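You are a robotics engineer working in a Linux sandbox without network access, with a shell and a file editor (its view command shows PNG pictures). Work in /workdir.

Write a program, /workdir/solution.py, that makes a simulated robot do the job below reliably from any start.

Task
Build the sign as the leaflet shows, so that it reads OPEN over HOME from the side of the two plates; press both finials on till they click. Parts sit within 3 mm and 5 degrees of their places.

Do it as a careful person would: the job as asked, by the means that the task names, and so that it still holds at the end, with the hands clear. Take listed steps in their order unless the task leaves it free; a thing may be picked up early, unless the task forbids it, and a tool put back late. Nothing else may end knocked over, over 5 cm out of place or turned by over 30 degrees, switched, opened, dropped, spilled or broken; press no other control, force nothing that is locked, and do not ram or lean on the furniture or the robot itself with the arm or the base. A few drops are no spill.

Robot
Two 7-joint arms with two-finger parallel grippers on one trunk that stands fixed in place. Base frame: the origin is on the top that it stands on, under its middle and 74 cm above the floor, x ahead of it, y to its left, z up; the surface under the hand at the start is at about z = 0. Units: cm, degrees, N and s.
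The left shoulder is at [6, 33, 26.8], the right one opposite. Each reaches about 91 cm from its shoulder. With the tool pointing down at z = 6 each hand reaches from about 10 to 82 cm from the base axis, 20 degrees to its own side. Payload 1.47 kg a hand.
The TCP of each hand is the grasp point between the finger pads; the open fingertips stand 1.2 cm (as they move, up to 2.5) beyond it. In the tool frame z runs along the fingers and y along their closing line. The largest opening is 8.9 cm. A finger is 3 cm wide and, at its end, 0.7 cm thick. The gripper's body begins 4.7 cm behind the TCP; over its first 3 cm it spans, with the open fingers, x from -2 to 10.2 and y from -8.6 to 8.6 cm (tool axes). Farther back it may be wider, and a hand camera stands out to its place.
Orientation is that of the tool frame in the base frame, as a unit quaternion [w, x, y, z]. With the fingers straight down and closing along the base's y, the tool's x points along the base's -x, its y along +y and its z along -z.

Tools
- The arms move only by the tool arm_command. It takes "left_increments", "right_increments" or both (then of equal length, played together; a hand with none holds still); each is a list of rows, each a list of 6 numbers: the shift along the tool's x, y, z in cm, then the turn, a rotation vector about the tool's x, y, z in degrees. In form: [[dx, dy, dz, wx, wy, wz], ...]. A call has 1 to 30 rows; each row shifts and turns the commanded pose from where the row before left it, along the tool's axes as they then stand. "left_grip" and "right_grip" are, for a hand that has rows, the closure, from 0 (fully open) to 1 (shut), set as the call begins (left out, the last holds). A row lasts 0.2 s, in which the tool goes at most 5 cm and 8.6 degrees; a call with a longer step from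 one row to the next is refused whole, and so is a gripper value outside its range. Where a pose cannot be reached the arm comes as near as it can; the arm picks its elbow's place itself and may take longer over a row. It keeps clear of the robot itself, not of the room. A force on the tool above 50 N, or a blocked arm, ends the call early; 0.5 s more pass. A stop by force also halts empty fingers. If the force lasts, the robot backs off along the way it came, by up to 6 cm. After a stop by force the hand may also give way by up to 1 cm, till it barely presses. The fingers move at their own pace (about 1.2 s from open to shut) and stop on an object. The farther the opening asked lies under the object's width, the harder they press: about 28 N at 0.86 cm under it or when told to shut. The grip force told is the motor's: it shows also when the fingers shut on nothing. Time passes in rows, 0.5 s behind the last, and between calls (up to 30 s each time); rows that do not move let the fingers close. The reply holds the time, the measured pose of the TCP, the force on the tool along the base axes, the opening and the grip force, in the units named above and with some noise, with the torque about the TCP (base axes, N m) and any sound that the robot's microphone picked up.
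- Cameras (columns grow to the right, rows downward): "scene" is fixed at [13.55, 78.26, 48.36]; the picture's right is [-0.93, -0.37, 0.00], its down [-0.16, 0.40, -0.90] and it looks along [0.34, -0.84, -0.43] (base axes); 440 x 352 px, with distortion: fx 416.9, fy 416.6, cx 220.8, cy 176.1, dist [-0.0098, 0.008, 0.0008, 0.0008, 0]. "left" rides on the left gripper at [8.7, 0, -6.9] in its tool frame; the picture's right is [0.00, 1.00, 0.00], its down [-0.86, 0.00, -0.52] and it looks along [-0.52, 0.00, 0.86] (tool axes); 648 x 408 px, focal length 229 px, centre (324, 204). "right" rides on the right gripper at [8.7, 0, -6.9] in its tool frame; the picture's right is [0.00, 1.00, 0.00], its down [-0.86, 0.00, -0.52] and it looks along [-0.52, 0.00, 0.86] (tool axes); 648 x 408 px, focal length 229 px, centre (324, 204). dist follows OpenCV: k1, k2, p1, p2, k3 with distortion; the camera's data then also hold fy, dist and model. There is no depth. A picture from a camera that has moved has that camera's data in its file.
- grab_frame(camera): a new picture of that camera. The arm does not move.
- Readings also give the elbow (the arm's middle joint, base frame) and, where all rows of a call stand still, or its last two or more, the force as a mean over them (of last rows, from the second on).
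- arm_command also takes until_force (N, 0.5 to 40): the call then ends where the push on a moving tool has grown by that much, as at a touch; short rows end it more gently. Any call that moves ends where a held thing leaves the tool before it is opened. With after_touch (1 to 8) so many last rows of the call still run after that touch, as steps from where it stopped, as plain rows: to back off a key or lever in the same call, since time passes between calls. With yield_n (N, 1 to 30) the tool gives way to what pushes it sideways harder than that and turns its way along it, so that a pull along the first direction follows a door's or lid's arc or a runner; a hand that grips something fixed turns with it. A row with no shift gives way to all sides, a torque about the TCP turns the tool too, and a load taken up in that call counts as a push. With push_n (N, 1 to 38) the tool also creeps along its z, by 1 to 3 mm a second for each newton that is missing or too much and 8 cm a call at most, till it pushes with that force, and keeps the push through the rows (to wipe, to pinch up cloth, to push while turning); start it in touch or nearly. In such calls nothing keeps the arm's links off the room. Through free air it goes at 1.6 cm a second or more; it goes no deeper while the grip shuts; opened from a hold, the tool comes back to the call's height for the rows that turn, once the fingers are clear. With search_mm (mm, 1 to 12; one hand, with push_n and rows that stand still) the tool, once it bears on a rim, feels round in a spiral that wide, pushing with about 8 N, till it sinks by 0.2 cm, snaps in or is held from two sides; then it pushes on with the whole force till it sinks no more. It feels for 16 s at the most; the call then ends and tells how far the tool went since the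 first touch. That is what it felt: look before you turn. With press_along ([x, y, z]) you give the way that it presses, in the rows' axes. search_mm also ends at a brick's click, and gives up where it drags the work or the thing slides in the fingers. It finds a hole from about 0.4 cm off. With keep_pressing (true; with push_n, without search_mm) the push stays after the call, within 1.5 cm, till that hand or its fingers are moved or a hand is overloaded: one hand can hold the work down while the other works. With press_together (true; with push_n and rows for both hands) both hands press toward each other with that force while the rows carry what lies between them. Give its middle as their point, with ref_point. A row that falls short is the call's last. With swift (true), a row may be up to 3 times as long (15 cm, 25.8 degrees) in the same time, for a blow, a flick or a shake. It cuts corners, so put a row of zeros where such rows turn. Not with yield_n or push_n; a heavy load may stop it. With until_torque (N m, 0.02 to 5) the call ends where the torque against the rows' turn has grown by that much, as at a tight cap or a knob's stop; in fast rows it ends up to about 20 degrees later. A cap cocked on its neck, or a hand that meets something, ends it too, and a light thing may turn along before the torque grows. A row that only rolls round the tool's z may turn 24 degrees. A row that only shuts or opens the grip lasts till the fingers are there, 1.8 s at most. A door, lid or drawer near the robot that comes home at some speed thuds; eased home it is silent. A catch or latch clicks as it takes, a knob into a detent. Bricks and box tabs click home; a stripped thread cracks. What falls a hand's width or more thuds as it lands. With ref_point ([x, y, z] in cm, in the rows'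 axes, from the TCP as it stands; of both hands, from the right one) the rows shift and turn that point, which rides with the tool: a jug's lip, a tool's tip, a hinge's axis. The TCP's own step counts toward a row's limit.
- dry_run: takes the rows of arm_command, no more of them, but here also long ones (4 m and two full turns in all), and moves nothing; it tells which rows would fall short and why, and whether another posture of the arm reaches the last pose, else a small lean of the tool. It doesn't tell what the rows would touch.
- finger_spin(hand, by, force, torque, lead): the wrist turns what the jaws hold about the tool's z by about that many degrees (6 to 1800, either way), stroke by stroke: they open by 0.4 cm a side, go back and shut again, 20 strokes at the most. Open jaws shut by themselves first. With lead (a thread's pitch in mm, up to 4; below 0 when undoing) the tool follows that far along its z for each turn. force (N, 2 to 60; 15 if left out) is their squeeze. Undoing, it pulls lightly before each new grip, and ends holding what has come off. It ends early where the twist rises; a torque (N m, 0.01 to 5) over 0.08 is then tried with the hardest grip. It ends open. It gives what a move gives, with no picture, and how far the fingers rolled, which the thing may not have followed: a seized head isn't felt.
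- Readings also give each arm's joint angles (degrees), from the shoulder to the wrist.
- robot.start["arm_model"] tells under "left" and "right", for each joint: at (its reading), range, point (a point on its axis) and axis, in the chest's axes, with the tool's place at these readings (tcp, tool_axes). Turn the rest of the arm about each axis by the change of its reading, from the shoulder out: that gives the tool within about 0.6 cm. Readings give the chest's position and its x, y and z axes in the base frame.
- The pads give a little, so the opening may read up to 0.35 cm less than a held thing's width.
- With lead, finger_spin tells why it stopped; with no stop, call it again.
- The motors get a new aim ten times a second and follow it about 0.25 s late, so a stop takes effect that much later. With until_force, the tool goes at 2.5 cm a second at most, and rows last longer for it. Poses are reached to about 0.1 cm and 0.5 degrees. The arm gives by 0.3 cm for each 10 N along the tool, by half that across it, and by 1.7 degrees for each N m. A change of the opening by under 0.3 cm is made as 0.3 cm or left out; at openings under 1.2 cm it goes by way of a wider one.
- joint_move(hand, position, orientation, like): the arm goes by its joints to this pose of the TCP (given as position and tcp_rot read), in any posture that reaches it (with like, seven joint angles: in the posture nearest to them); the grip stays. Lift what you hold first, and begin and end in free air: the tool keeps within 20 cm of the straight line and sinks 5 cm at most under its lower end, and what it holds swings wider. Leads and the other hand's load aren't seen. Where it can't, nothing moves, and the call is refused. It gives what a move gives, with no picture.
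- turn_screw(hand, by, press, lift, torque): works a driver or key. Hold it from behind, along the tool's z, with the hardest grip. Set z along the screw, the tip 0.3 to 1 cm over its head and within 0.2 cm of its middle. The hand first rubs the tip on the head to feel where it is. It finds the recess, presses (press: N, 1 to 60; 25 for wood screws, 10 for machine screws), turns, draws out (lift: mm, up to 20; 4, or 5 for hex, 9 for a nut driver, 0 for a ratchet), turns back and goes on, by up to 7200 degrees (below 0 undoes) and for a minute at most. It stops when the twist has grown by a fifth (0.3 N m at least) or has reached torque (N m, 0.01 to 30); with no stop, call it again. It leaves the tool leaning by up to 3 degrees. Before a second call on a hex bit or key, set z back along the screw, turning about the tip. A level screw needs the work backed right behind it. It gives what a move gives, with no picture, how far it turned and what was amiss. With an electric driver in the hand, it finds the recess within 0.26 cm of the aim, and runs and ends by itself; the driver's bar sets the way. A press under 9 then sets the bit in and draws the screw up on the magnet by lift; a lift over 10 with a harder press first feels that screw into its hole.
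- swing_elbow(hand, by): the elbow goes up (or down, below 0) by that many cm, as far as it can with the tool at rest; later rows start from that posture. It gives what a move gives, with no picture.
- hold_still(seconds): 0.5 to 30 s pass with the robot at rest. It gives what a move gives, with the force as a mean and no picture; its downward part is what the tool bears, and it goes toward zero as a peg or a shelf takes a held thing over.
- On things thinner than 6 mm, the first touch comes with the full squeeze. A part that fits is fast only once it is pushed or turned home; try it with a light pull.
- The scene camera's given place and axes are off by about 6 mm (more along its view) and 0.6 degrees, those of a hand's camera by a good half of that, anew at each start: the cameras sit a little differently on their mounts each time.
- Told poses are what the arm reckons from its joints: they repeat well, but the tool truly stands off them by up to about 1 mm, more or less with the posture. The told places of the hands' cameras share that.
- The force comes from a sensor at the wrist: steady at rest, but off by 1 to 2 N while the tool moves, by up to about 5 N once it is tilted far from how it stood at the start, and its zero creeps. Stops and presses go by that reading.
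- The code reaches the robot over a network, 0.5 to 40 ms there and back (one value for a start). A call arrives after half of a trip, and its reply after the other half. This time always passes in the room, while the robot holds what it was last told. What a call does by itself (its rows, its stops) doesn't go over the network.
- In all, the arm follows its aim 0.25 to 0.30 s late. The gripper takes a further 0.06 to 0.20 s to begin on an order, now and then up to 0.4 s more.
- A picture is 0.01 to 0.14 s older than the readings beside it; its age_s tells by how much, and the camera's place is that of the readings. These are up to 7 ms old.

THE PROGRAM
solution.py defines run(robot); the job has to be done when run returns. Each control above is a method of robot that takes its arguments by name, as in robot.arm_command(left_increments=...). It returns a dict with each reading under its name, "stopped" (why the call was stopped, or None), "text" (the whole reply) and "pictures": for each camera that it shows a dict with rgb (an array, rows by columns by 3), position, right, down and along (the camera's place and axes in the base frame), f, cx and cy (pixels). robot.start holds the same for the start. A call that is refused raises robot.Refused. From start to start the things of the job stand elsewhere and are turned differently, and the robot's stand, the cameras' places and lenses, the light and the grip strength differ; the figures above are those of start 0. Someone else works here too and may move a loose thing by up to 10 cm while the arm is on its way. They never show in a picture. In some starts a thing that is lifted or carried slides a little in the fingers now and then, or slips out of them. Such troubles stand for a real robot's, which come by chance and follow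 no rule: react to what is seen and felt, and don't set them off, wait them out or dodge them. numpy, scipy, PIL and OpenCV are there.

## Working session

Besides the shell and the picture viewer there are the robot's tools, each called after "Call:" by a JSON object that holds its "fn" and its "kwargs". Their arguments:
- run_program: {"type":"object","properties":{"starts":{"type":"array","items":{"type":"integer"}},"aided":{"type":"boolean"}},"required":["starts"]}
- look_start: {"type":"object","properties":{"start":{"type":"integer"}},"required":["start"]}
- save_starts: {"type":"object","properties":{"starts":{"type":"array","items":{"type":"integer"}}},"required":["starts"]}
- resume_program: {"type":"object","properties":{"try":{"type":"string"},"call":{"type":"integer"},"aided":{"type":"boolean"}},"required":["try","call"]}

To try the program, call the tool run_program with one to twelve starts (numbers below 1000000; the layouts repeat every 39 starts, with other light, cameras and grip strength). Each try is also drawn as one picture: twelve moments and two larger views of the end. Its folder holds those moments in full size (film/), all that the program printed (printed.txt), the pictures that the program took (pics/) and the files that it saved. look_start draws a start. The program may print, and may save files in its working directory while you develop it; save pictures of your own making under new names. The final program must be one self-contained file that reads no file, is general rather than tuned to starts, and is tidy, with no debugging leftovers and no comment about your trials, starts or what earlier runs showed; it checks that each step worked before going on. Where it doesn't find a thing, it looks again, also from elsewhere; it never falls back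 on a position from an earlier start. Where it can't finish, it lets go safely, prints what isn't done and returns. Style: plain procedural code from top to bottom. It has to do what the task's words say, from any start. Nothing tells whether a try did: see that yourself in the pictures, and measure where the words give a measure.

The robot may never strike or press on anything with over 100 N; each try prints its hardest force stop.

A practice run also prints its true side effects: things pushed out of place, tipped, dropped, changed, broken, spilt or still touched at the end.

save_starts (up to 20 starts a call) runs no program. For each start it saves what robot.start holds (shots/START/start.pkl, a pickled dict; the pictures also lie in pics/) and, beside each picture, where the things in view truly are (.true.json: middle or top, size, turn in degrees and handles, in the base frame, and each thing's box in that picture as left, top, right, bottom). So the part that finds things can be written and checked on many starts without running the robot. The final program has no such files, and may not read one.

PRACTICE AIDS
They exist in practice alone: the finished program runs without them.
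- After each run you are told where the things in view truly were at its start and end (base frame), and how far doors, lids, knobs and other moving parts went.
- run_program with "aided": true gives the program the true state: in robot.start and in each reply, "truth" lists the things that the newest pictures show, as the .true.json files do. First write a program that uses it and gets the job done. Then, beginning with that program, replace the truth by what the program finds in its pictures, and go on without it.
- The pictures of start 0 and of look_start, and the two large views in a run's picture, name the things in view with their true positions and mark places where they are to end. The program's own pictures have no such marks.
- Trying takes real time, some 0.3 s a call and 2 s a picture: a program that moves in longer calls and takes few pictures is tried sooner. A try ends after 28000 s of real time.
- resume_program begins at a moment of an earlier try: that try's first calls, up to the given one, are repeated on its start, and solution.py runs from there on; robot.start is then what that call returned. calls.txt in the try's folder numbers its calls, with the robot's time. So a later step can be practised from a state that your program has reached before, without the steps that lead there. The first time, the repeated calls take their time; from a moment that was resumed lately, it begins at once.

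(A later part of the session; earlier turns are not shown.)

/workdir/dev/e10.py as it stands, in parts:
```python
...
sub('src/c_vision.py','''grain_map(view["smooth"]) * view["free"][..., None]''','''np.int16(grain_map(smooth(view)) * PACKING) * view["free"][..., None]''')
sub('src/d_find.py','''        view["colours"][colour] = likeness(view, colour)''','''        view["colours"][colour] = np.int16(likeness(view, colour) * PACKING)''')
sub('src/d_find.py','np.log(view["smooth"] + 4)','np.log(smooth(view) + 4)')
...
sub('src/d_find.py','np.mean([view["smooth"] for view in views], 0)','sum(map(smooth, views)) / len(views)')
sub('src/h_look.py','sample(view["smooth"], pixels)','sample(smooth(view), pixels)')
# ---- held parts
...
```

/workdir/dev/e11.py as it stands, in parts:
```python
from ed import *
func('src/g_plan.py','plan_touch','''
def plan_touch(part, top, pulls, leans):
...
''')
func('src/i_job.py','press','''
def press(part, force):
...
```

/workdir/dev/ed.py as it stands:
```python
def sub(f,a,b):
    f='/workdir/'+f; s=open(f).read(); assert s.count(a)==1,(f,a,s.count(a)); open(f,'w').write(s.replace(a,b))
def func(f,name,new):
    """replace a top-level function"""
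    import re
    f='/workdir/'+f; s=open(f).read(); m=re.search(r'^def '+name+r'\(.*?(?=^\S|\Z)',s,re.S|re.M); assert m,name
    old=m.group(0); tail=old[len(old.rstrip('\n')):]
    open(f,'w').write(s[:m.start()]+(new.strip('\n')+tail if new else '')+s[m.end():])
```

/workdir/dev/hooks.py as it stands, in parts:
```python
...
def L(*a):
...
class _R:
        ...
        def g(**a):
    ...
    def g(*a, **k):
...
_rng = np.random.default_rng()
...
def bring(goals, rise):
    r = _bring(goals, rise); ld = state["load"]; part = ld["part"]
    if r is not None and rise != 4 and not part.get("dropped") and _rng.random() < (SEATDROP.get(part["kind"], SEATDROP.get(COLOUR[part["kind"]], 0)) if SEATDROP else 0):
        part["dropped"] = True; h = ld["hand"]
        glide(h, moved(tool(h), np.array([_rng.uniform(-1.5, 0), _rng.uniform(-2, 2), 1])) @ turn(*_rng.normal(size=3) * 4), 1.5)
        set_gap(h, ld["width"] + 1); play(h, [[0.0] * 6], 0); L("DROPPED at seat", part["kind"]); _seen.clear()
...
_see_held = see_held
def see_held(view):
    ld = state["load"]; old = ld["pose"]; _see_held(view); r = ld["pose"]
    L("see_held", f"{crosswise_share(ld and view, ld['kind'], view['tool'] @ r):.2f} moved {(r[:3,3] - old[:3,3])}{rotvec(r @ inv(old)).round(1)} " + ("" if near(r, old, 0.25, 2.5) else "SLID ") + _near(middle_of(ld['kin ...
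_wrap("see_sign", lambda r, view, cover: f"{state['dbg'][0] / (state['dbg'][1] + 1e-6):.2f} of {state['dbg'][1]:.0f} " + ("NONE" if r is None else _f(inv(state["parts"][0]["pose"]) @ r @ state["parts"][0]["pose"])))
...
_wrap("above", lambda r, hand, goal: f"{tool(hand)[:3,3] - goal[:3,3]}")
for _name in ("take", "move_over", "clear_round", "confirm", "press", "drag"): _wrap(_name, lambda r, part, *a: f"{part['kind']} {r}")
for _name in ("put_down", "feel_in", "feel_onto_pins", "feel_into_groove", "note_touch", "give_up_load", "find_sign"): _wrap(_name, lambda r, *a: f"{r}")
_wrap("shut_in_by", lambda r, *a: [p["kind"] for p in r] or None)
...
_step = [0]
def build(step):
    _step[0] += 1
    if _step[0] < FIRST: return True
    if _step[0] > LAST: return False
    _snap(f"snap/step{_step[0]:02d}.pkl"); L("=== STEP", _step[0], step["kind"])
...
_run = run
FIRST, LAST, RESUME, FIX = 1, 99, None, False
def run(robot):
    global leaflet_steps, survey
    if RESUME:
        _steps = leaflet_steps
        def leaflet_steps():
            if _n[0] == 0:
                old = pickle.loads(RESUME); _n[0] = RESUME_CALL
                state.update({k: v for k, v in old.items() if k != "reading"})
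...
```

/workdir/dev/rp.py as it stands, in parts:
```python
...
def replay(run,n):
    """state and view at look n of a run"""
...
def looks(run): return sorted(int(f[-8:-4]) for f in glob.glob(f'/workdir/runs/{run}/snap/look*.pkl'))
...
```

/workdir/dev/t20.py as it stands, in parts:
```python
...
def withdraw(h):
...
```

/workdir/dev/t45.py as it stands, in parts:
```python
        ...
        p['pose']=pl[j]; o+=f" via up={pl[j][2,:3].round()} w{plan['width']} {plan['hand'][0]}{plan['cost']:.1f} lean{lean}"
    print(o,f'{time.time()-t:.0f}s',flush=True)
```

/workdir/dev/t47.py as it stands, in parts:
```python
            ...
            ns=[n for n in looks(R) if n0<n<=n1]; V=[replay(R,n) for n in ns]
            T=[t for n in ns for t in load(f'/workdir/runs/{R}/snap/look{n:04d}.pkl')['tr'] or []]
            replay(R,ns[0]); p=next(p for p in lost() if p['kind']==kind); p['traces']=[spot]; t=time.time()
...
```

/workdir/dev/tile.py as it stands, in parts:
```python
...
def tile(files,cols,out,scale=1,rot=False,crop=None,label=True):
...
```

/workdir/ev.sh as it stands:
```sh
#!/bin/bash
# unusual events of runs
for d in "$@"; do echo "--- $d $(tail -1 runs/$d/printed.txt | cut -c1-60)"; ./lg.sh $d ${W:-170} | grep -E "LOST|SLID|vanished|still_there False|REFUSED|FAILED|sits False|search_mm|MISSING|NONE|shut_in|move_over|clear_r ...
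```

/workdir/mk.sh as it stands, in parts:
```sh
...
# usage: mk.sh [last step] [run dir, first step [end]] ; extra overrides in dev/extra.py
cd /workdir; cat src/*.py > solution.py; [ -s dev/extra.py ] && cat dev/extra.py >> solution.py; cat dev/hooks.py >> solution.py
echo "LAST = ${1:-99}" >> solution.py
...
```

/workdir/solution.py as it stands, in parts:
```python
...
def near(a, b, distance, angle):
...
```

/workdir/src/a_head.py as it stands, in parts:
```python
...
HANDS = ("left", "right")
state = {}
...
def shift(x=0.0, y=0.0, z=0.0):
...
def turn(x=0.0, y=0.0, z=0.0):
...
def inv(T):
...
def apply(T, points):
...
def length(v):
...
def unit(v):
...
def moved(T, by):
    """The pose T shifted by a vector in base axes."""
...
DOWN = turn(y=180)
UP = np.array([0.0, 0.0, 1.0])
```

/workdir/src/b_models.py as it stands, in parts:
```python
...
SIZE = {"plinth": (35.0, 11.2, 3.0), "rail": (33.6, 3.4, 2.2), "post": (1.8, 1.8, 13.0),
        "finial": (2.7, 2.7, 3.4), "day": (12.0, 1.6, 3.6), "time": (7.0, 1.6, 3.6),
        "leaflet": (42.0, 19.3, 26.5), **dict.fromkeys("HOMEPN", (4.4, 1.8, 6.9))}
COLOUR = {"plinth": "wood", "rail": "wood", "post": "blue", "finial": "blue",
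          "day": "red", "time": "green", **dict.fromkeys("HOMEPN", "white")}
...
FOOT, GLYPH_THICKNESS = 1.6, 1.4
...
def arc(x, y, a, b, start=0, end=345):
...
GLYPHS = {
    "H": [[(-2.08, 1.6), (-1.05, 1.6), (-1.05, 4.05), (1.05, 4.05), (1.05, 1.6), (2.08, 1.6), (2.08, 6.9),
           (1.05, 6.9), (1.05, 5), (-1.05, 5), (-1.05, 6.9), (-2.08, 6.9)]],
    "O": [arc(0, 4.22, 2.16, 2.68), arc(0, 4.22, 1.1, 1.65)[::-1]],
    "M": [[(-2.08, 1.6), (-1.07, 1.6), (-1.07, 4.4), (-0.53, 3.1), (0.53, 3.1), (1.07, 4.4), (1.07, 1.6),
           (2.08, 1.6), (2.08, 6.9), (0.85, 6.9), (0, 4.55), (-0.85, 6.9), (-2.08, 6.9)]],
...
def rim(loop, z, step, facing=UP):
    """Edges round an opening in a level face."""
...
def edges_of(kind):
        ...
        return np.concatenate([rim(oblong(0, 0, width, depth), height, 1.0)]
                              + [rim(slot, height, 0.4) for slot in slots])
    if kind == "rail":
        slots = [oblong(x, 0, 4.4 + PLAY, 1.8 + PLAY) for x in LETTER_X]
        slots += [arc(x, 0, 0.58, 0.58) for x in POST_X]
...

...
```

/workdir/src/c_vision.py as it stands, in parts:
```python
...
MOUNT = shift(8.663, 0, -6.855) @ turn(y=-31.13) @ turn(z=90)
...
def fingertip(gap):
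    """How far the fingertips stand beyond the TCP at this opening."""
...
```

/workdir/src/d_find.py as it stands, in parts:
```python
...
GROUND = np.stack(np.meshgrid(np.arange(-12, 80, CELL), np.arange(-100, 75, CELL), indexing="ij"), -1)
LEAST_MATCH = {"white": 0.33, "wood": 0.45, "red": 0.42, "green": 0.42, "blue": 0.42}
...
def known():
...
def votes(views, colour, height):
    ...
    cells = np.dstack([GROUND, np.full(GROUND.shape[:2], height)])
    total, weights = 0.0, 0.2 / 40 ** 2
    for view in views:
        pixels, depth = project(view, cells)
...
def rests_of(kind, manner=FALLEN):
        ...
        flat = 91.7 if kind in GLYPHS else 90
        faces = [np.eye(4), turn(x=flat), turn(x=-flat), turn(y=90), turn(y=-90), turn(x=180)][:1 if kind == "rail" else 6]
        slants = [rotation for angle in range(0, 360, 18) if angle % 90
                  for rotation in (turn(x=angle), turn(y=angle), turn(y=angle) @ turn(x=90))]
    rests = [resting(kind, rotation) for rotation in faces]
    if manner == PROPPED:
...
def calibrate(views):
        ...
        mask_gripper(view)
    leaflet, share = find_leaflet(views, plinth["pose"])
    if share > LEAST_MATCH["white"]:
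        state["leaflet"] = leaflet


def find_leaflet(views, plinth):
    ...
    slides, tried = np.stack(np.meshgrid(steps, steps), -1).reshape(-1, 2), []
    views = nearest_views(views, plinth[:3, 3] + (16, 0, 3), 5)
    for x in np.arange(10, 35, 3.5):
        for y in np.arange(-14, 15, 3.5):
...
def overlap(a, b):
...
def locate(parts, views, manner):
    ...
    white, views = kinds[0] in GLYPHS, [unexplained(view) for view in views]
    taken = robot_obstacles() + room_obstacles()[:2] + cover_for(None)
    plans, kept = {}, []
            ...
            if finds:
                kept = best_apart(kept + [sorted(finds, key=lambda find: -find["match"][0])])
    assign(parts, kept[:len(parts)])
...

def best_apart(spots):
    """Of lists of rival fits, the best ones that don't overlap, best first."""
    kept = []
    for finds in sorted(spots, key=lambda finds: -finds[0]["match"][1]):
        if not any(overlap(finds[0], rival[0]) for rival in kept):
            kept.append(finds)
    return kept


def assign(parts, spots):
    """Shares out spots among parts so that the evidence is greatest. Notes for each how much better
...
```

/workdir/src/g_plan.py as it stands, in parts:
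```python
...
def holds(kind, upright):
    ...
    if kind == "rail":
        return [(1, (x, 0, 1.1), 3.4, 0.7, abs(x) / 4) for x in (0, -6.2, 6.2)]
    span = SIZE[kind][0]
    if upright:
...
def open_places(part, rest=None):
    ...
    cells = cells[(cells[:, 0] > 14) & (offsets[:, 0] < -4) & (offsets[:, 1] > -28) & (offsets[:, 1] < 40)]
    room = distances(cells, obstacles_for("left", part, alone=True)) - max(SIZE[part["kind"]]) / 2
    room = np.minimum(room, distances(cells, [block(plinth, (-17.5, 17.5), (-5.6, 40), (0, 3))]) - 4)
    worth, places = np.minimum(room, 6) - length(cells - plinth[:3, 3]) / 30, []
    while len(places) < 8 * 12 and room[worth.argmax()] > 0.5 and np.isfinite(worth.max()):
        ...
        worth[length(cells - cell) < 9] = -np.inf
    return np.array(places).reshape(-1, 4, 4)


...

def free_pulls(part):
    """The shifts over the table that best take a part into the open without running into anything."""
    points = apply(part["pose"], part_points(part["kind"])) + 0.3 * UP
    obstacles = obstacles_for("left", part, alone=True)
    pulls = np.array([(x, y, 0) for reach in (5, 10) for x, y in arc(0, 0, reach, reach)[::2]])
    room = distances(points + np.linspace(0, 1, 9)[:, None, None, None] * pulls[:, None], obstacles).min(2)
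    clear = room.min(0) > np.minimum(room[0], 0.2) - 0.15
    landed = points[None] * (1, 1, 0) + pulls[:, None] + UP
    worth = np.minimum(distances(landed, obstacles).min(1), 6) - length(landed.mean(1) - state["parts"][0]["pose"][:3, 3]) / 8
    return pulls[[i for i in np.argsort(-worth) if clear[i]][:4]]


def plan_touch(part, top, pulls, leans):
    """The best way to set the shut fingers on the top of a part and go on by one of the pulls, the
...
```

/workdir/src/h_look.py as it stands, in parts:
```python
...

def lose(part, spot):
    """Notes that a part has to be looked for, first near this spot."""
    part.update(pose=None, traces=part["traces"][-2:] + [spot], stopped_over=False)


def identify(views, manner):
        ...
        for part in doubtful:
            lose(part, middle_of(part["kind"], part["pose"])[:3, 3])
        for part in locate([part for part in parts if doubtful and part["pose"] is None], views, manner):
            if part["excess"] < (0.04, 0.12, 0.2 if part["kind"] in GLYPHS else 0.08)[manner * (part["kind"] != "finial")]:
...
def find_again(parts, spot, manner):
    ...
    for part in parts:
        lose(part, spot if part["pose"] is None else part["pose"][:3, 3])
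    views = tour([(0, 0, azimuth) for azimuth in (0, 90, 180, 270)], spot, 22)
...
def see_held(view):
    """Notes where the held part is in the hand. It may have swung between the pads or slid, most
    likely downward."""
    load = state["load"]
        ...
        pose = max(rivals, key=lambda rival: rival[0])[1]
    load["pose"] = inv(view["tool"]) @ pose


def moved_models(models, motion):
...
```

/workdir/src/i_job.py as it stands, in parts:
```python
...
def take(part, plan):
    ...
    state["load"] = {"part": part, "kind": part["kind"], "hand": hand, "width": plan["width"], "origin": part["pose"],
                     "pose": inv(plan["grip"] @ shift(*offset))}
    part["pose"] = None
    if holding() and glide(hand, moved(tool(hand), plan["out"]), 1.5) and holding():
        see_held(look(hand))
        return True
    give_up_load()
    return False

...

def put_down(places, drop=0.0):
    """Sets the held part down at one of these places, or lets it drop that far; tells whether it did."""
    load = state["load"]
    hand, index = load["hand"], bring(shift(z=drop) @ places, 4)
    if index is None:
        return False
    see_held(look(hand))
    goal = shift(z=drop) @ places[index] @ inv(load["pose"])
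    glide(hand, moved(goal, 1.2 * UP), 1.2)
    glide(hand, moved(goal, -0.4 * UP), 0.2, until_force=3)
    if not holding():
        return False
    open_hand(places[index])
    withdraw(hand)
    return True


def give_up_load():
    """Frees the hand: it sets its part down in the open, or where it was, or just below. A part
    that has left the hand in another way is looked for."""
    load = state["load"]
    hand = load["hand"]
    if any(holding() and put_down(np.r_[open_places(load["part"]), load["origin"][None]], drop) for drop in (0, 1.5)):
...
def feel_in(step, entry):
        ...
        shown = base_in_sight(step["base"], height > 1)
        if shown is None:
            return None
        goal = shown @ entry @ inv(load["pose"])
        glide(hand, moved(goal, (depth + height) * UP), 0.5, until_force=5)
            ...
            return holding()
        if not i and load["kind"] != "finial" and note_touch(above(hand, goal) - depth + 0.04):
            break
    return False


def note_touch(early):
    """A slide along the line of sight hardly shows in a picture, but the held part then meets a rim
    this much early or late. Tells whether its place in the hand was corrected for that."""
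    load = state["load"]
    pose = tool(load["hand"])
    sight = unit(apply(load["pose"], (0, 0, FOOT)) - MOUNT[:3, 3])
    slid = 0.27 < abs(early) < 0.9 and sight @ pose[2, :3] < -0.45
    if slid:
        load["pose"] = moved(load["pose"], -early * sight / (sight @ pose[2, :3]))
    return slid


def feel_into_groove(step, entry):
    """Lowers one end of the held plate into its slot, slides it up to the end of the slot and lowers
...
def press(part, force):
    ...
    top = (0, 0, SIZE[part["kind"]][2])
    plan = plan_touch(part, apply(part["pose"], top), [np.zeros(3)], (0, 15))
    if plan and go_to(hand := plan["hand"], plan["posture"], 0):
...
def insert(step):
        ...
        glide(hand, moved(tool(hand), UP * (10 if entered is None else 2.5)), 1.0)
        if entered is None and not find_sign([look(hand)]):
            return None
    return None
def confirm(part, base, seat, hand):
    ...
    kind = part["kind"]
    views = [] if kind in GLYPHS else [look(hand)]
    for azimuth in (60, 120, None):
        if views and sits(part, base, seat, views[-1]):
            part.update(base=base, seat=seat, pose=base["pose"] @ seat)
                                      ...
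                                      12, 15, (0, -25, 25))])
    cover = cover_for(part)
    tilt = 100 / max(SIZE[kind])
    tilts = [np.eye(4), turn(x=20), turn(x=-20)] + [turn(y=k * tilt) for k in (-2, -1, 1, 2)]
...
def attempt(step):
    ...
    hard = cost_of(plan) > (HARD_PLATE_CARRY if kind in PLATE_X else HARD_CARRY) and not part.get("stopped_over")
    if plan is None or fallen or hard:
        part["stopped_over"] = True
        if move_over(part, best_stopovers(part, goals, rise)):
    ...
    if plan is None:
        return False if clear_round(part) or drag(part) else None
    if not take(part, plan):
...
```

View /workdir/view/p.png

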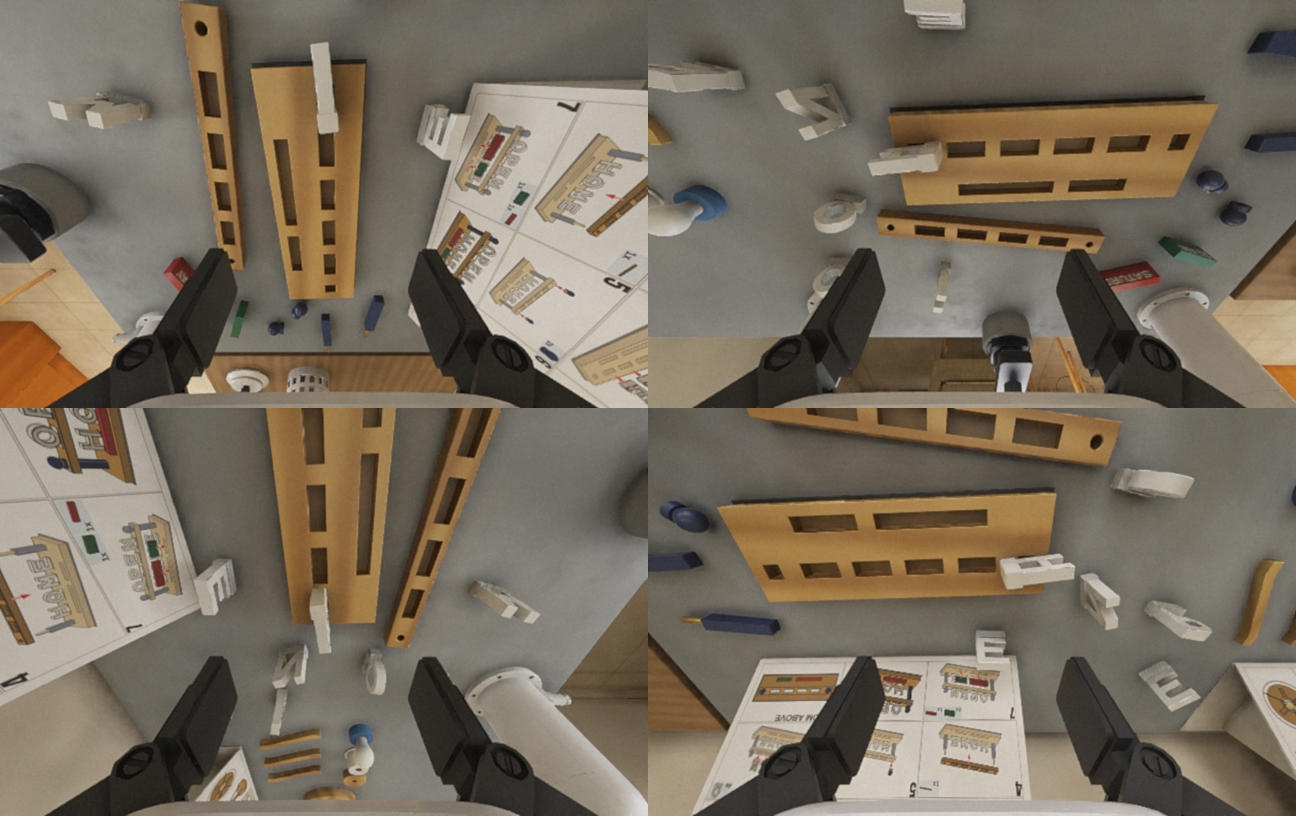

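```bash
cd /workdir; cp -r src src_bak7; cd dev; cat > e12.py <<'E'
from ed import *
# --- empty views
sub('src/d_find.py','''    leaflet, share = find_leaflet(views, plinth["pose"])
    if share > LEAST_MATCH["white"]:
        state["leaflet"] = leaflet
''','''    rough, state["leaflet"] = state["leaflet"], None
    leaflet, share = find_leaflet(views, plinth["pose"])
    state["leaflet"] = leaflet if share > LEAST_MATCH["white"] else rough
''')
sub('src/d_find.py','''plinth[:3, 3] + (16, 0, 3), 5)\n''','''plinth[:3, 3] + (16, 0, 3), 5) or views\n''')
sub('src/d_find.py','''    total, weights = 0.0, 0.2 / 40 ** 2\n''','''    total, weights = np.zeros(GROUND.shape[:2]), 0.2 / 40 ** 2\n''')
sub('src/i_job.py','''    views = [] if kind in GLYPHS else [look(hand)]
    for azimuth in (60, 120, None):
        if views and sits(part, base, seat, views[-1]):''','''    views = [look(hand)]
    for azimuth in (60, 120, None):
        if (len(views) > 1 or kind not in GLYPHS) and sits(part, base, seat, views[-1]):''')
sub('src/i_job.py','''    views = [look(hand)]
    for azimuth in (60, 120, None):
        if (len(views) > 1 or kind not in GLYPHS) and sits(part, base, seat, views[-1]):''','''    views = [] if kind in GLYPHS else [look(hand)]
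    for azimuth in (60, 120, None):
        if views and sits(part, base, seat, views[-1]):''')
sub('src/i_job.py','''    cover = cover_for(part)
    tilt = 100''','''    views, cover = views or [look(hand)], cover_for(part)
    tilt = 100''')

# --- search near the last place
func('src/d_find.py','locate','''
def likelihood(parts, manner):
    """For each cell of the table, how likely one of these lost parts is there. A fallen letter is only
    sought near its last place, as much else is white."""
    far = 0.0 if manner and parts[0]["kind"] in GLYPHS else 0.4
    if not all(part["traces"] for part in parts):
        return np.ones(GROUND.shape[:2])
    away = np.min([length(GROUND - spot[:2]) for part in parts for spot in part["traces"]], 0)
    return np.where(away < 28, far + (1 - far) * np.exp(-(away / 18) ** 2), far)


def free_votes(views, colour, on_plinth):
    """The votes for a colour on the free table, or on the plinth."""
    plinth, level = state["parts"][0], on_plinth * SIZE["plinth"][2]
    plan = votes(views, colour, level + (1.8 if colour == "white" else 1.3))
    cells = np.dstack([GROUND, np.full(plan.shape, level + 1.3)])
    taken = robot_obstacles() + room_obstacles()[:2] + cover_for(plinth if on_plinth else None)
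    plan[distances(cells, taken) < (1.2 if colour == "white" else 0.2)] = 0
    plan[(GROUND[..., 0] < -3) | (abs(GROUND[..., 1] - state["leaflet"][1, 3] - 2) > 50)] = 0
    return plan * (distances(cells, part_obstacles("plinth", plinth["pose"])) < 4) if on_plinth else plan


def locate(parts, views, manner):
    """Looks for parts that are alike in colour and size; sets the poses of those it finds, and gives them."""
    if not parts:
        return []
    kinds = sorted({part["kind"] for part in parts})
    white, views = kinds[0] in GLYPHS, [unexplained(view) for view in views]
    plans, kept, nearness = {}, [], likelihood(parts, manner)
    for rest in rests_of(kinds[0], manner):
        raised = apply(rest, part_points(kinds[0]))[:, 2].min() > 2
        if raised not in plans:
            plans[raised] = free_votes(views, COLOUR[kinds[0]], raised)
        count = len(parts) + ((22, 4, 1) if white else (2, 2, 1))[manner]
        for spot in likely_spots(plans[raised], kinds[0], turn(x=90) if white and manner else rest, count, nearness):
            sure = [finds[0] for finds in kept if finds[0]["match"][1] > 0.48]
            if white and manner == AS_LAID and (len(sure) >= len(parts) or any(
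                    length(spot[:3, 3] - find["pose"][:3, 3]) < 3.2 for find in sure)):
                continue
            finds = [find for find in fits_near(kinds, spot, rest, views, ANYHOW if manner == PROPPED else ON_TABLE)
                     if not any(overlap(find, part) for part in known())]
            if finds:
                kept = best_apart(kept + [sorted(finds, key=lambda find: -find["match"][0])])
    assign(parts, kept[:len(parts)])
    return [part for part in parts if part["pose"] is not None]
''')
func('src/d_find.py','best_apart','''
def best_apart(spots):
    """Of lists of rival fits, the best ones that don't overlap, best first. A rail's plain faces fit
    wherever its slotted one does, so rails go by evidence instead of share."""
    kept = []
    for finds in sorted(spots, key=lambda finds: -finds[0]["match"][finds[0]["kind"] != "rail"]):
        if not any(overlap(finds[0], rival[0]) for rival in kept):
            kept.append(finds)
    return kept
''')
func('src/h_look.py','lose','''
def lose(part, spot):
    """Notes that a part has to be looked for, and where it was last."""
    part.update(pose=None, traces=[spot], stopped_over=False)
''')
sub('src/h_look.py','''            lose(part, middle_of(part["kind"], part["pose"])[:3, 3])
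''','''            part.update(traces=part["traces"][:1] + [middle_of(part["kind"], part["pose"])[:3, 3]], pose=None)
''')
sub('src/h_look.py','''lose(part, spot if part["pose"] is None else part["pose"][:3, 3])''','''lose(part, spot)''') if False else None

# --- the rail's other faces
sub('src/d_find.py','''        faces = [np.eye(4), turn(x=flat), turn(x=-flat), turn(y=90), turn(y=-90), turn(x=180)][:1 if kind == "rail" else 6]
        slants = [rotation for angle in range(0, 360, 18) if angle % 90
                  for rotation in (turn(x=angle), turn(y=angle), turn(y=angle) @ turn(x=90))]
''','''        faces = [np.eye(4), turn(x=flat), turn(x=180), turn(x=-flat), turn(y=90), turn(y=-90)]
        slants = [rotation for angle in range(0, 360, 18) if angle % 90
                  for rotation in (turn(x=angle), turn(y=angle), turn(y=angle) @ turn(x=90))]
    if kind == "rail":
        faces = faces[:3]
        slants = [turn(y=angle) @ face for angle in (-12, -6, 6, 12) for face in faces] + [turn(x=30), turn(x=60)]
''')
sub('src/b_models.py','''                              + [rim(slot, height, 0.4) for slot in slots])
    if kind == "leaflet":''','''                              + [rim(slot, height, 0.4) for slot in slots]
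                              + [rim(slot, 0, 0.4, -UP) for slot in slots[4:]])
    if kind == "leaflet":''')
sub('src/g_plan.py','''        return [(1, (x, 0, 1.1), 3.4, 0.7, abs(x) / 4) for x in (0, -6.2, 6.2)]
''','''        return [(axis, (x, 0, 1.1), SIZE[kind][axis], past, abs(x) / 4)
                for x in (0, -6.2, 6.2) for axis, past in ((1, 0.7), (2, 0.0))]
''')
sub('src/g_plan.py','''    room = distances(cells, obstacles_for("left", part, alone=True)) - max(SIZE[part["kind"]]) / 2
    room = np.minimum(room, distances(cells, [block(plinth, (-17.5, 17.5), (-5.6, 40), (0, 3))]) - 4)
''','''    obstacles, sign = obstacles_for("left", part, alone=True), [block(plinth, (-17.5, 17.5), (-5.6, 40), (0, 3))]
    room = np.minimum(distances(cells, obstacles) - min(max(SIZE[part["kind"]]) / 2, 6.5), distances(cells, sign) - 4)
''')
sub('src/g_plan.py','''    return np.array(places).reshape(-1, 4, 4)
''','''    points = part_points(part["kind"])
    return np.array([place for place in places if distances(apply(place, points), obstacles).min() > 0.4]).reshape(-1, 4, 4)
''')

# --- a part that hangs askew
sub('src/h_look.py','''    load["pose"] = inv(view["tool"]) @ pose
''','''    load["pose"] = inv(view["tool"]) @ pose
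    load["astray"] = crosswise_share(view, kind, pose) < 0.22 - 0.15 * load["part"].get("regrips", 0)
''')
sub('src/h_look.py','''    """Notes where the held part is in the hand. It may have swung between the pads or slid, most
    likely downward."""''','''    """Notes where the held part is in the hand. It may have swung between the pads or slid, most
    likely downward. If it shows nowhere near, it is astray and has to be gripped anew."""''')
sub('src/i_job.py','''                     "pose": inv(plan["grip"] @ shift(*offset))}''','''                     "pose": inv(plan["grip"] @ shift(*offset)), "astray": False}''')
sub('src/i_job.py','''        see_held(look(hand))
        return True
    give_up_load()''','''        see_held(look(hand))
        if not state["load"]["astray"]:
            return True
    give_up_load()''')
func('src/i_job.py','put_down','''
def put_down(places, drop=0.0):
    """Sets the held part down at one of these places, or lets it drop that far; tells whether it did."""
    load = state["load"]
    hand, index = load["hand"], bring(shift(z=drop) @ places, 7 if load["astray"] else 4)
    if index is None:
        return False
    if not load["astray"]:
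        see_held(look(hand))
    goal = shift(z=drop) @ places[index] @ inv(load["pose"])
    if not load["astray"]:
        glide(hand, moved(goal, 1.2 * UP), 1.2)
    glide(hand, moved(goal, -0.4 * UP), 0.2, until_force=3)
    if not holding():
        return False
    open_hand(places[index])
    withdraw(hand)
    if load["astray"]:
        load["part"]["regrips"] = load["part"].get("regrips", 0) + 1
        find_again([load["part"]], places[index][:3, 3], AS_LAID)
    return True
''')
sub('src/i_job.py','''        if shown is None:
            return None
        goal = shown @ entry @ inv(load["pose"])''','''        if shown is None or load["astray"]:
            return None
        goal = shown @ entry @ inv(load["pose"])''')
sub('src/i_job.py','''        if shown is None:
            return None
        place, grip =''','''        if shown is None or load["astray"]:
            return None
        place, grip =''')
sub('src/i_job.py','''        if not i and load["kind"] != "finial" and note_touch(above(hand, goal) - depth + 0.04):
            break
''','''        if not i and load["kind"] != "finial" and note_touch(above(hand, goal) - depth + 0.04):
            break
''')
func('src/i_job.py','note_touch','''
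def note_touch(early):
    """A slide along the line of sight hardly shows in a picture, but the held part then meets a rim
    this much early or late. Tells whether that has changed what is known of its place in the hand."""
    load = state["load"]
    pose = tool(load["hand"])
    sight = unit(apply(load["pose"], (0, 0, FOOT)) - MOUNT[:3, 3])
    slid = 0.27 < abs(early) < 0.9 and sight @ pose[2, :3] < -0.45
    if slid:
        load["pose"] = moved(load["pose"], -early * sight / (sight @ pose[2, :3]))
    load["astray"] = early >= 0.9
    return slid or load["astray"]
''')
sub('src/i_job.py','''        if entered is None and not find_sign([look(hand)]):
            return None''','''        if load["astray"] or entered is None and not find_sign([look(hand)]):
            return None''')

# --- shove and roll
func('src/i_job.py','drag','''
def shove(part):
    """Pushes a part that can't be gripped where it lies into the open; tells whether there was a way to try."""
    points = apply(part["pose"], part_points(part["kind"]))
    middle = np.r_[points.mean(0)[:2], max(points[:, 2].min(), 0) + 0.5]
    for pull in free_pulls(part):
        way = unit(pull)
        behind = middle + way * (((points - middle) @ way).min() - 2.2)
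        plan = plan_touch(behind, (0, 20, 40), part, pull + 1.2 * way)
        if plan and go_to(hand := plan["hand"], plan["posture"], 0):
            if glide(hand, shift(*behind) @ plan["way"], 0.5, until_force=4):
                glide(hand, moved(tool(hand), pull + 1.2 * way), 0.5, until_force=6)
            withdraw(hand)
            find_again([part], middle + pull, FALLEN)
            return True
    return False


def roll_over(rail):
    """Turns the fallen rail about its length and lets it go, so that it tips onto its next face. Tells
    whether there was a way to try."""
    rest = resting("rail", turn(x=40 if abs(rail["pose"][2, 2]) < 0.5 else 115))
    if not any(move_over(rail, shift(z=drop) @ open_places(rail, rest)) for drop in (0.5, 2, 3.5)):
        return False
    if rail["pose"] is not None:
        find_again([rail], rail["pose"][:3, 3], FALLEN)
    return True
''')
func('src/g_plan.py','free_pulls','''
def free_pulls(part):
    """The shifts that take a part into the open without running into anything, best first."""
    points, plinth = apply(part["pose"], part_points(part["kind"])) + 0.3 * UP, state["parts"][0]["pose"]
    obstacles = obstacles_for("left", part, alone=True)
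    pulls = np.array([(x, y, 0) for reach in (5, 10) for x, y in arc(0, 0, reach, reach)[::2]]) @ plinth[:3, :3].T
    room = distances(points + np.linspace(0, 1, 9)[:, None, None, None] * pulls[:, None], obstacles).min(2)
    clear = room.min(0) > np.minimum(room[0], 0.2) - 0.15
    landed = points[None] * (1, 1, 0) + pulls[:, None] + UP
    worth = np.minimum(distances(landed, obstacles).min(1), 6) + np.minimum(distances(landed, obstacles).mean(1), 6)
    return pulls[[i for i in np.argsort(length(landed.mean(1) - plinth[:3, 3]) / 8 - worth) if clear[i]]]
''')
func('src/g_plan.py','plan_touch','''
def plan_touch(spot, leans, part, stroke):
    """The best way to lower the shut fingertips to a spot and then make a stroke against a part, or None."""
    ways = np.array([turn(z=yaw) @ turn(y=lean) @ turn(z=spin) @ DOWN @ shift(z=-fingertip(0))
                     for yaw in range(0, 360, 30) for lean in leans for spin in ((0, 90, 180, 270) if lean else (0,))])
    ways[:, 2, 3] -= placed(ways, hand_points(0.0)[0])[..., 2].min(1)
    poses, shut, plans = shift(*spot) @ ways, np.zeros(len(ways)), [None]
    for hand in HANDS:
        q, cost = approaches(hand, poses, np.tile(UP * 4, (len(ways), 1)), shut, 0, obstacles_for(hand, alone=True))
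        cost += approaches(hand, poses, np.tile(stroke, (len(ways), 1)), shut, 0, obstacles_for(hand, part, alone=True))[1]
        cost += 10 * lean_cost(poses) + 0.4 * parked(hand)
        plans.append({"hand": hand, "posture": q[cost.argmin()], "way": ways[cost.argmin()], "cost": cost.min()})
    return min(plans, key=cost_of)
''')
sub('src/i_job.py','''    plan = plan_touch(part, apply(part["pose"], top), [np.zeros(3)], (0, 15))''','''    plan = plan_touch(apply(part["pose"], top) + 0.6 * UP, (0, 15), part, -0.8 * UP)''')
sub('src/i_job.py','''    if plan is None or fallen or hard:
''','''    if kind == "rail" and part["pose"][2, 2] < 0.7:
        return False if roll_over(part) or clear_round(part) or shove(part) else None
    if plan is None or fallen or hard:
''')
sub('src/i_job.py','''clear_round(part) or drag(part)''','''clear_round(part) or shove(part)''')
sub('dev/hooks.py','"press", "drag")','"press", "shove", "roll_over")')
E
python3 e12.py && cd .. && ./mk.sh && cat dev/t56.py dev/t20.py
```

```text
from rp import *
for R,kind in (('030_start60','post'),('030_start70','day')):
    state.update(load(f'/workdir/runs/{R}/snap/end.pkl'))
    for p in loose():
        if p['kind']==kind:
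            t=time.time(); top=middle_of(kind,p['pose'])[:3,3]; top[2]=apply(p['pose'],part_points(kind))[:,2].max()
            pulls=free_pulls(p); pl=plan_touch(p,top,pulls,(0,20,40))
            print(R,top,p['pose'][:3,2].round(1),pulls[:,:2].round(0).tolist(),pl and (pl['hand'],pl['pull'],pl['cost'],pl['way'][:3,2]),time.time()-t)
state.update(load('/workdir/runs/030_start62/snap/step04.pkl'))
for p in loose():
    if p['kind']=='E':
        t=time.time(); o=sorted(pick_options(p),key=cost_of); print(p['pose'][:3,3],len(o),time.time()-t)
        for x in o[:6]: T=p['pose']@x['grip']; print('  ',x['hand'],round(x['cost'],1),x['grip'][:3,3],T[:3,2].round(1),x['out'].round(0),'spare',hand_room(T[None],x['width']+1.4,robot_obstacles()[3::3]))
from tp import *
S=list(map(int,sys.argv[1:])) or range(39)
LF=load('leaflets.pkl')
o=[]
def take(part,plan):
    if not go_to(plan['hand'],plan['posture'],plan['width']+JAW_PLAY): o.append('[NOWAY 0'); return False
    set_gap(plan['hand'],plan['width'])
    state['load']={'part':part,'kind':part['kind'],'hand':plan['hand'],'width':plan['width'],'pose':inv(plan['grip']),'origin':part['pose']}; part['pose']=None
    o.append(f"{part['kind'][:2]}{plan['hand'][0]}{plan['cost']:.0f}"); return True
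def set_gap(h,g): state['reading']=state['robot'].r=dict(state['robot'].r,**{h+'_finger_gap':g})
def holding(): return True
def put_down(places):
    i=bring(places,4) or 0; state['load']['part']['pose']=places[i]; state['load']=None; o[-1]='['+o[-1]+f" {places[i][:2,3].round()}]"; return True
def insert(step):
    i=bring(step_goals(step),step['depth']+2.5)
    if i is None: o.append('[NOBRING 0'); i=0
    s=turned_alike(step['kind'],step['seat'])[i]; state['load']['part']['pose']=step['base']['pose']@s; state['load']=None; state['clicks']+=1; return s
def confirm(part,base,seat,hand): part.update(base=base,seat=seat); state['seated'].append(part); return True
_travel=travel
def travel(h,q):
    a=joints(h); r=_travel(h,q)
    if not r:
        room=room_at(h,np.array([a,q]),obstacles_for(h)+[TABLE]); print('  travel',h,a.round(),q.round(),chain(h,np.array([a,q]))[2][:,:3,3].round(),'room',room[[0,-1]],state['load'] and state['load']['kind'],flush=True)
        pickle.dump({k:v for k,v in state.items() if k!='robot'}|{'hq':(h,q)},open(f'/tmp/fail{s}_{len(state["missed"])}.pkl','wb'))
        if len(state['missed'])>2: raise StopIteration
    return r
def withdraw(h):
    q,_=converge(h,moved(chain(h,joints(h))[2][0],UP*5),joints(h)); state['reading']=state['robot'].r=dict(state['robot'].r,**{h+'_joint angles':q[0]})
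_route=route
def route(h,q,ref):
    t=time.process_time(); r=_route(h,q,ref); T.append(time.process_time()-t)
    if r is not None:
        P=np.r_[[joints(h)],r]; ob=obstacles_for(h)+[TABLE]; R.append(sum(risk(h,a,b,ob) for a,b in zip(P,P[1:])))
    return r
T=[];R=[]
import lib; lib.__dict__.update({k:globals()[k] for k in 'route withdraw travel take set_gap holding put_down insert confirm'.split()})
for s in S:
    reset(); L,_=layout(s); st=load(f'/workdir/shots/{s}/start.pkl'); t=time.time(); o.clear()
    state.update(arm_model=st['arm_model'],chest=np.array([0,0,26.8]),reading=st,load=None,leaflet=LF[s],seated=[],clicks=0,robot=Fake(s),aimed={})
    state['parts']=sorted([{'kind':k,'pose':T,'traces':[]} for k,T in L if k!='leaflet'],key=lambda p:{'plinth':0,'rail':1}.get(p['kind'],2))
    ys=[middle_of(p['kind'],p['pose'])[1,3]-LF[s][1,3] for p in state['parts']]; state['sides']=[min(-44,min(ys)-7),max(46,max(ys)+5)]
    for step in leaflet_steps():
        try:
            if any(p['kind']==step['kind'] for p in loose()) and not build(step): o.append('FAIL '+step['kind']); break
        except StopIteration: break
    print(s,round(time.time()-t),f'route {sum(T):.0f}/{max(T):.0f} risk {np.sort(R)[-3:].round()} moves {state["robot"].n} {state["robot"].t:.0f}s',T.clear() or R.clear() or '',' '.join(x for i,x in enumerate(o) if '[' in x or 'FAIL' in x or int(x[-2:].lstrip('lr'))>8),flush=True)
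```

```bash
cd /workdir/dev; export OMP_NUM_THREADS=1 OPENBLAS_NUM_THREADS=1; cat > e13.py <<'E'
from ed import *
sub('src/d_find.py','cover_for(plinth if on_plinth else None)','cover_for(None)')
sub('src/h_look.py','load["astray"] = crosswise','load["astray"] |= crosswise')
sub('src/i_job.py','''    if not load["astray"]:
        see_held(look(hand))
    goal = shift(z=drop) @ places[index] @ inv(load["pose"])
    if not load["astray"]:
        glide(hand, moved(goal, 1.2 * UP), 1.2)
''','''    see_held(look(hand))
    goal = shift(z=drop) @ places[index] @ inv(load["pose"])
    glide(hand, moved(goal, 1.2 * UP), 0.5, until_force=3)
''')
E
python3 e13.py; cat > t63.py <<'E'
from rp import *
import lib
def find(R,ns,kind,spot,manners):
    V=[replay(R,n) for n in ns]; T=[t for n in ns for t in load(f'/workdir/runs/{R}/snap/look{n:04d}.pkl')['tr'] or []]
    replay(R,ns[0]); p=next(p for p in lost() if p['kind']==kind); p['traces']=[np.array(spot)]
    for m in manners:
        t=time.time(); r=locate([p],V,m)
        print(R,kind,m,'none' if not r else f"{p['excess']+LEAST_MATCH[COLOUR[kind]]:.2f}/{p['lead']:.0f} {p['pose'][:3,3]} up{p['pose'][2,:3].round(1)} off {min(length(np.array(x['centre'])-middle_of(kind,p['pose'])[:3,3]) for x in T):.1f}",f'{time.time()-t:.0f}s',flush=True)
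        if m!=manners[-1]: p['pose']=None
    return p
find('032_start76',[82,84,86,88],'H',(39,7.4,12),(1,2))
ns=[n for n in looks('032_start65') if 261<n<=277]
p=find('032_start65',ns,'rail',(26.5,-2.7,11),(0,2,1))
for rest in (40,115):
  for drop in (0.5,2,3.5):
    t=time.time(); pl=shift(z=drop)@open_places(p,resting('rail',turn(x=rest))); o=pick_options(p); plan=plan_carry(p,o,pl,4); print(rest,drop,len(pl),len(o),plan and (plan['hand'],plan['cost'],plan['grip'][:3,3]),time.time()-t)
for R,kind in (('032_start77','day'),('032_start60','day'),('030_start60','post'),('030_start70','day')):
    state.update(load(f'/workdir/runs/{R}/snap/end.pkl'))
    if R=='032_start77': replay(R,[n for n in looks(R) if n>526][0]-0); state.update(load(f'/workdir/runs/{R}/snap/look{[n for n in looks(R) if n>526][0]:04d}.pkl'))
    print(R,[(p['kind'],p['pose'] is not None) for p in state['parts'] if 'seat' not in p])
E
python3 t63.py
```

```text
032_start76 H 1 none 12s
032_start76 H 2 0.59/285 [39.57  10.912  5.264] up[-1. -0. -0.] off 0.2 53s
032_start65 rail 0 none 2s
032_start65 rail 2 0.63/301 [26.501 -2.972  1.523] up[0.  0.9 0.4] off 0.5 34s
032_start65 rail 1 0.85/56 [25.919 -2.931  1.7  ] up[0. 1. 0.] off 0.1 7s
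40 0.5 21 150 ('left', 2.0225428210486465, array([0.   , 2.484, 1.1  ])) 6.017300844192505
40 2 21 150 ('left', 2.0214519184008504, array([0.   , 2.484, 1.1  ])) 5.61720871925354
40 3.5 21 150 ('left', 2.02057634507627, array([0.   , 2.484, 1.1  ])) 6.234889984130859
115 0.5 26 150 ('left', 0.8224852434476441, array([0.   , 2.484, 1.1  ])) 9.562326431274414
115 2 26 150 ('left', 0.79133814668618, array([0.   , 2.484, 1.1  ])) 9.12316608428955
115 3.5 26 150 ('left', 0.7913097183874757, array([0.   , 2.484, 1.1  ])) 9.197166681289673
032_start77 [('plinth', True), ('day', False), ('time', True)]
032_start60 [('plinth', True), ('day', True), ('time', True)]
030_start60 [('plinth', True), ('rail', True), ('day', True), ('time', True), ('post', True), ('post', True), ('finial', True), ('finial', True), ('O', True), ('P', True), ('E', True), ('N', True)]
030_start70 [('plinth', True), ('day', True), ('time', True)]
```

```bash
cd /workdir/dev; export OMP_NUM_THREADS=1 OPENBLAS_NUM_THREADS=1; cat > t64.py <<'E'
from rp import *
import lib
def go_to(h,q,g): print('   go',h,chain(h,q)[2][0][:3,3],chain(h,q)[2][0][:3,2]); return True
def glide(h,g,*a,**k): print('   glide',g[:3,3]); return True
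def tool(h): return np.eye(4)
lib.__dict__.update(go_to=go_to,glide=glide,tool=tool,withdraw=lambda h:0,find_again=lambda *a:0)
for R,f,kind in (('032_start60','end','day'),('032_start77','look0507','day'),('030_start60','end','post'),('030_start70','end','day')):
    if f!='end': f='look%04d'%[n for n in looks(R) if n>512][0]
    state.update(load(f'/workdir/runs/{R}/snap/{f}.pkl'))
    for p in state['parts']:
        if p['kind']==kind and 'seat' not in p:
            if p['pose'] is None: p['pose']=shift(36.7,3.8,3.8)@turn(70,-64,-66)
            t=time.time(); print(R,middle_of(kind,p['pose'])[:3,3],len(free_pulls(p)),len(pick_options(p))); print(shove(p),time.time()-t)
E
python3 t64.py; sed -i 's/def put_down(places):/def put_down(places,drop=0):/' t20.py; (timeout 560 python3 t20.py 0 1 2 3 4 5 6 7 8 9 > /tmp/m1.txt 2>&1 &) ; timeout 500 python3 t20.py 10 11 12 13 14 15 16 17 18 > /tmp/m2.txt 2>&1; cat /tmp/m1.txt /tmp/m2.txt | cut -c1-220
```

```text
032_start60 [ 37.228 -38.639   3.82 ] 12 0
   go right [ 35.899 -29.471   9.656] [ 0.557 -0.321 -0.766]
   glide [ 35.899 -29.471   5.656]
   glide [ 0.008 -6.2    0.   ]
True 9.572609901428223
032_start77 [34.909  3.631  3.864] 14 0
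   go right [34.029 11.981 10.306] [ 0.342  0.    -0.94 ]
   glide [34.029 11.981  6.306]
   glide [-0.007 -6.2    0.   ]
True 12.990803241729736
030_start60 [ 51.15  -73.181   0.9  ] 8 0
   go right [ 51.063 -81.048   7.332] [-0.    -0.342 -0.94 ]
   glide [ 51.063 -81.048   3.332]
   glide [ 0.004 11.2    0.   ]
True 3.974498987197876
030_start60 [ 47.64  -71.587   0.9  ] 10 0
   go right [ 50.85  -63.167   7.373] [ 0.321 -0.557 -0.766]
   glide [ 50.85  -63.167   3.373]
   glide [-3.102 -5.368  0.   ]
True 5.042731285095215
030_start70 [32.54   1.729  3.798] 16 0
   go right [35.11   1.862 10.271] [ 0.643 -0.    -0.766]
   glide [35.11   1.862  6.271]
   glide [-11.194  -0.357   0.   ]
True 2.1717441082000732
0 175 route 26/3 risk [1. 1. 2.] moves 87 180s  [fir3 [28. 24.]]
1 221 route 24/3 risk [1. 1. 2.] moves 97 226s  [por0 [34. 30.]] [fir9 [ 49. -39.]] [fir4 [ 50. -42.]]
10 194 route 25/4 risk [1. 1. 3.] moves 87 203s  [fir8 [24. 10.]] [fir3 [48. 20.]]
11 213 route 29/3 risk [1. 2. 3.] moves 94 209s  por10 fir9 [fir4 [31. 15.]]
```

```bash
cd /workdir/dev; export OMP_NUM_THREADS=1 OPENBLAS_NUM_THREADS=1; python3 - <<'E'
from ed import *
sub('src/g_plan.py','for reach in (5, 10) for x, y','for reach in (5, 10, 18) for x, y')
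sub('src/g_plan.py','np.linspace(0, 1, 9)[:, None, None, None]','np.linspace(0, 1, 13)[:, None, None, None]')
sub('dev/hooks.py','''    if _step[0] < FIRST: return True
''','''    if _step[0] < FIRST or ONLY and _step[0] not in ONLY: return True
    if SCENE.get("roll") and step["kind"] == "rail":
        rail = state["parts"][1]; spot = rail["pose"]
        for angle in SCENE["roll"]:
            L("FORCED ROLL", angle, any(move_over(rail, shift(z=drop) @ open_places(rail, resting("rail", turn(x=angle)))) for drop in (1, 2.5, 4, 5.5)))
            find_again([rail], rail["pose"][:3, 3], FALLEN)
''')
sub('dev/hooks.py','''    ld = state["load"]; old = ld["pose"]; _see_held(view)''','''    ld = state["load"]
    if SCENE.get("slide") and not ld["part"].get("fooled") and _rng.random() < SCENE["slide"]:
        ld["part"]["fooled"] = True; ld["pose"] = shift(z=-_rng.uniform(1.8, 3)) @ ld["pose"]; L("FOOLED")
    old = ld["pose"]; _see_held(view)''')
sub('dev/hooks.py','''+ ("" if near(r, old, 0.25, 2.5) else "SLID ")''','''+ ("" if near(r, old, 0.25, 2.5) else "SLID ") + "ASTRAY " * bool(ld["astray"])''')
sub('dev/hooks.py','''FIRST, LAST, RESUME, FIX = 1, 99, None, False
def run(robot):
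    global leaflet_steps, survey
''','''FIRST, LAST, RESUME, FIX = 1, 99, None, False
SCENES, SCENE, ONLY = {}, {}, None
def run(robot):
    global leaflet_steps, survey, SCENE, ONLY, SEATDROP, DROP
    SCENE = next((v for k, v in SCENES.items() if length(np.array(k) - (robot.start["left_position"] + robot.start["right_position"])) < 0.15), {})
    print(SCENE, end=" ")
    ONLY, SEATDROP, DROP = SCENE.get("only"), SCENE.get("seatdrop", SEATDROP), SCENE.get("drop", DROP)
''')
E
cat > scenes.py <<'E'
import pickle,sys
def line(S):
    o={}
    for s,v in S.items():
        st=pickle.load(open(f'/workdir/shots/{s}/start.pkl','rb')); o[tuple(st['left_position']+st['right_position'])]=v
    return 'SCENES = '+repr(o)
print(line(eval(sys.argv[1])))
E
sed -i 's/"LOST|SLID|/"LOST|SLID|ASTRAY|DROPPED|FOOLED|FORCED|shove|roll_over|/' ../ev.sh
python3 t64.py | grep -A4 032_start77; cd ..; ./mk.sh; python3 dev/scenes.py '{10:{"only":[5,6,7],"roll":[65]},11:{"only":[5,6,7],"roll":[65,140]},12:{"only":[1,2,14,15],"seatdrop":{"red":1,"green":1}},13:{"only":[1,2,3,4,5,14],"slide":0.4},14:{"only":[5,6,7],"drop":{"rail":1,"post":1}}}' >> solution.py; tail -2 solution.py; grep -n "len(steps)\|def leaflet_steps" solution.py
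```

```text
032_start77 [34.909  3.631  3.864] 21 0
   go right [34.01  -4.719 10.306] [ 0.342  0.    -0.94 ]
   glide [34.01  -4.719  6.306]
   glide [ 0.023 19.2    0.   ]
True 9.742727756500244
LAST = 99
SCENES = {(49.16, 10.84, 27.89, 36.86, -27.91, 30.35): {'only': [5, 6, 7], 'roll': [65]}, (48.28, 9.25, 28.12, 49.05, -33.98, 25.12): {'only': [5, 6, 7], 'roll': [65, 140]}, (42.62, 25.3, 30.45, 42.61, -18.01, 31.16): {'only': [1, 2, 14, 15], 'seatdrop': {'red': 1, 'green': 1}}, (38.08, 9.18, 33.09, 38.04, -26.48, 34.74): {'only': [1, 2, 3, 4, 5, 14], 'slide': 0.4}, (38.09, 9.08, 34.46, 40.97, -34.26, 30.3): {'only': [5, 6, 7], 'drop': {'rail': 1, 'post': 1}}}
2102:def leaflet_steps():
2309:        def leaflet_steps():
```

```bash
cd /workdir; echo 'DROP = {"white": 0.04, "blue": 0.04, "red": 0.1, "green": 0.1}' >> solution.py; python3 -m py_compile solution.py; pkill -f t20.py; free -m | head -2
```

```text
               total        used        free      shared  buff/cache   available
Mem:            3984         375        3543          13         302        3609
```

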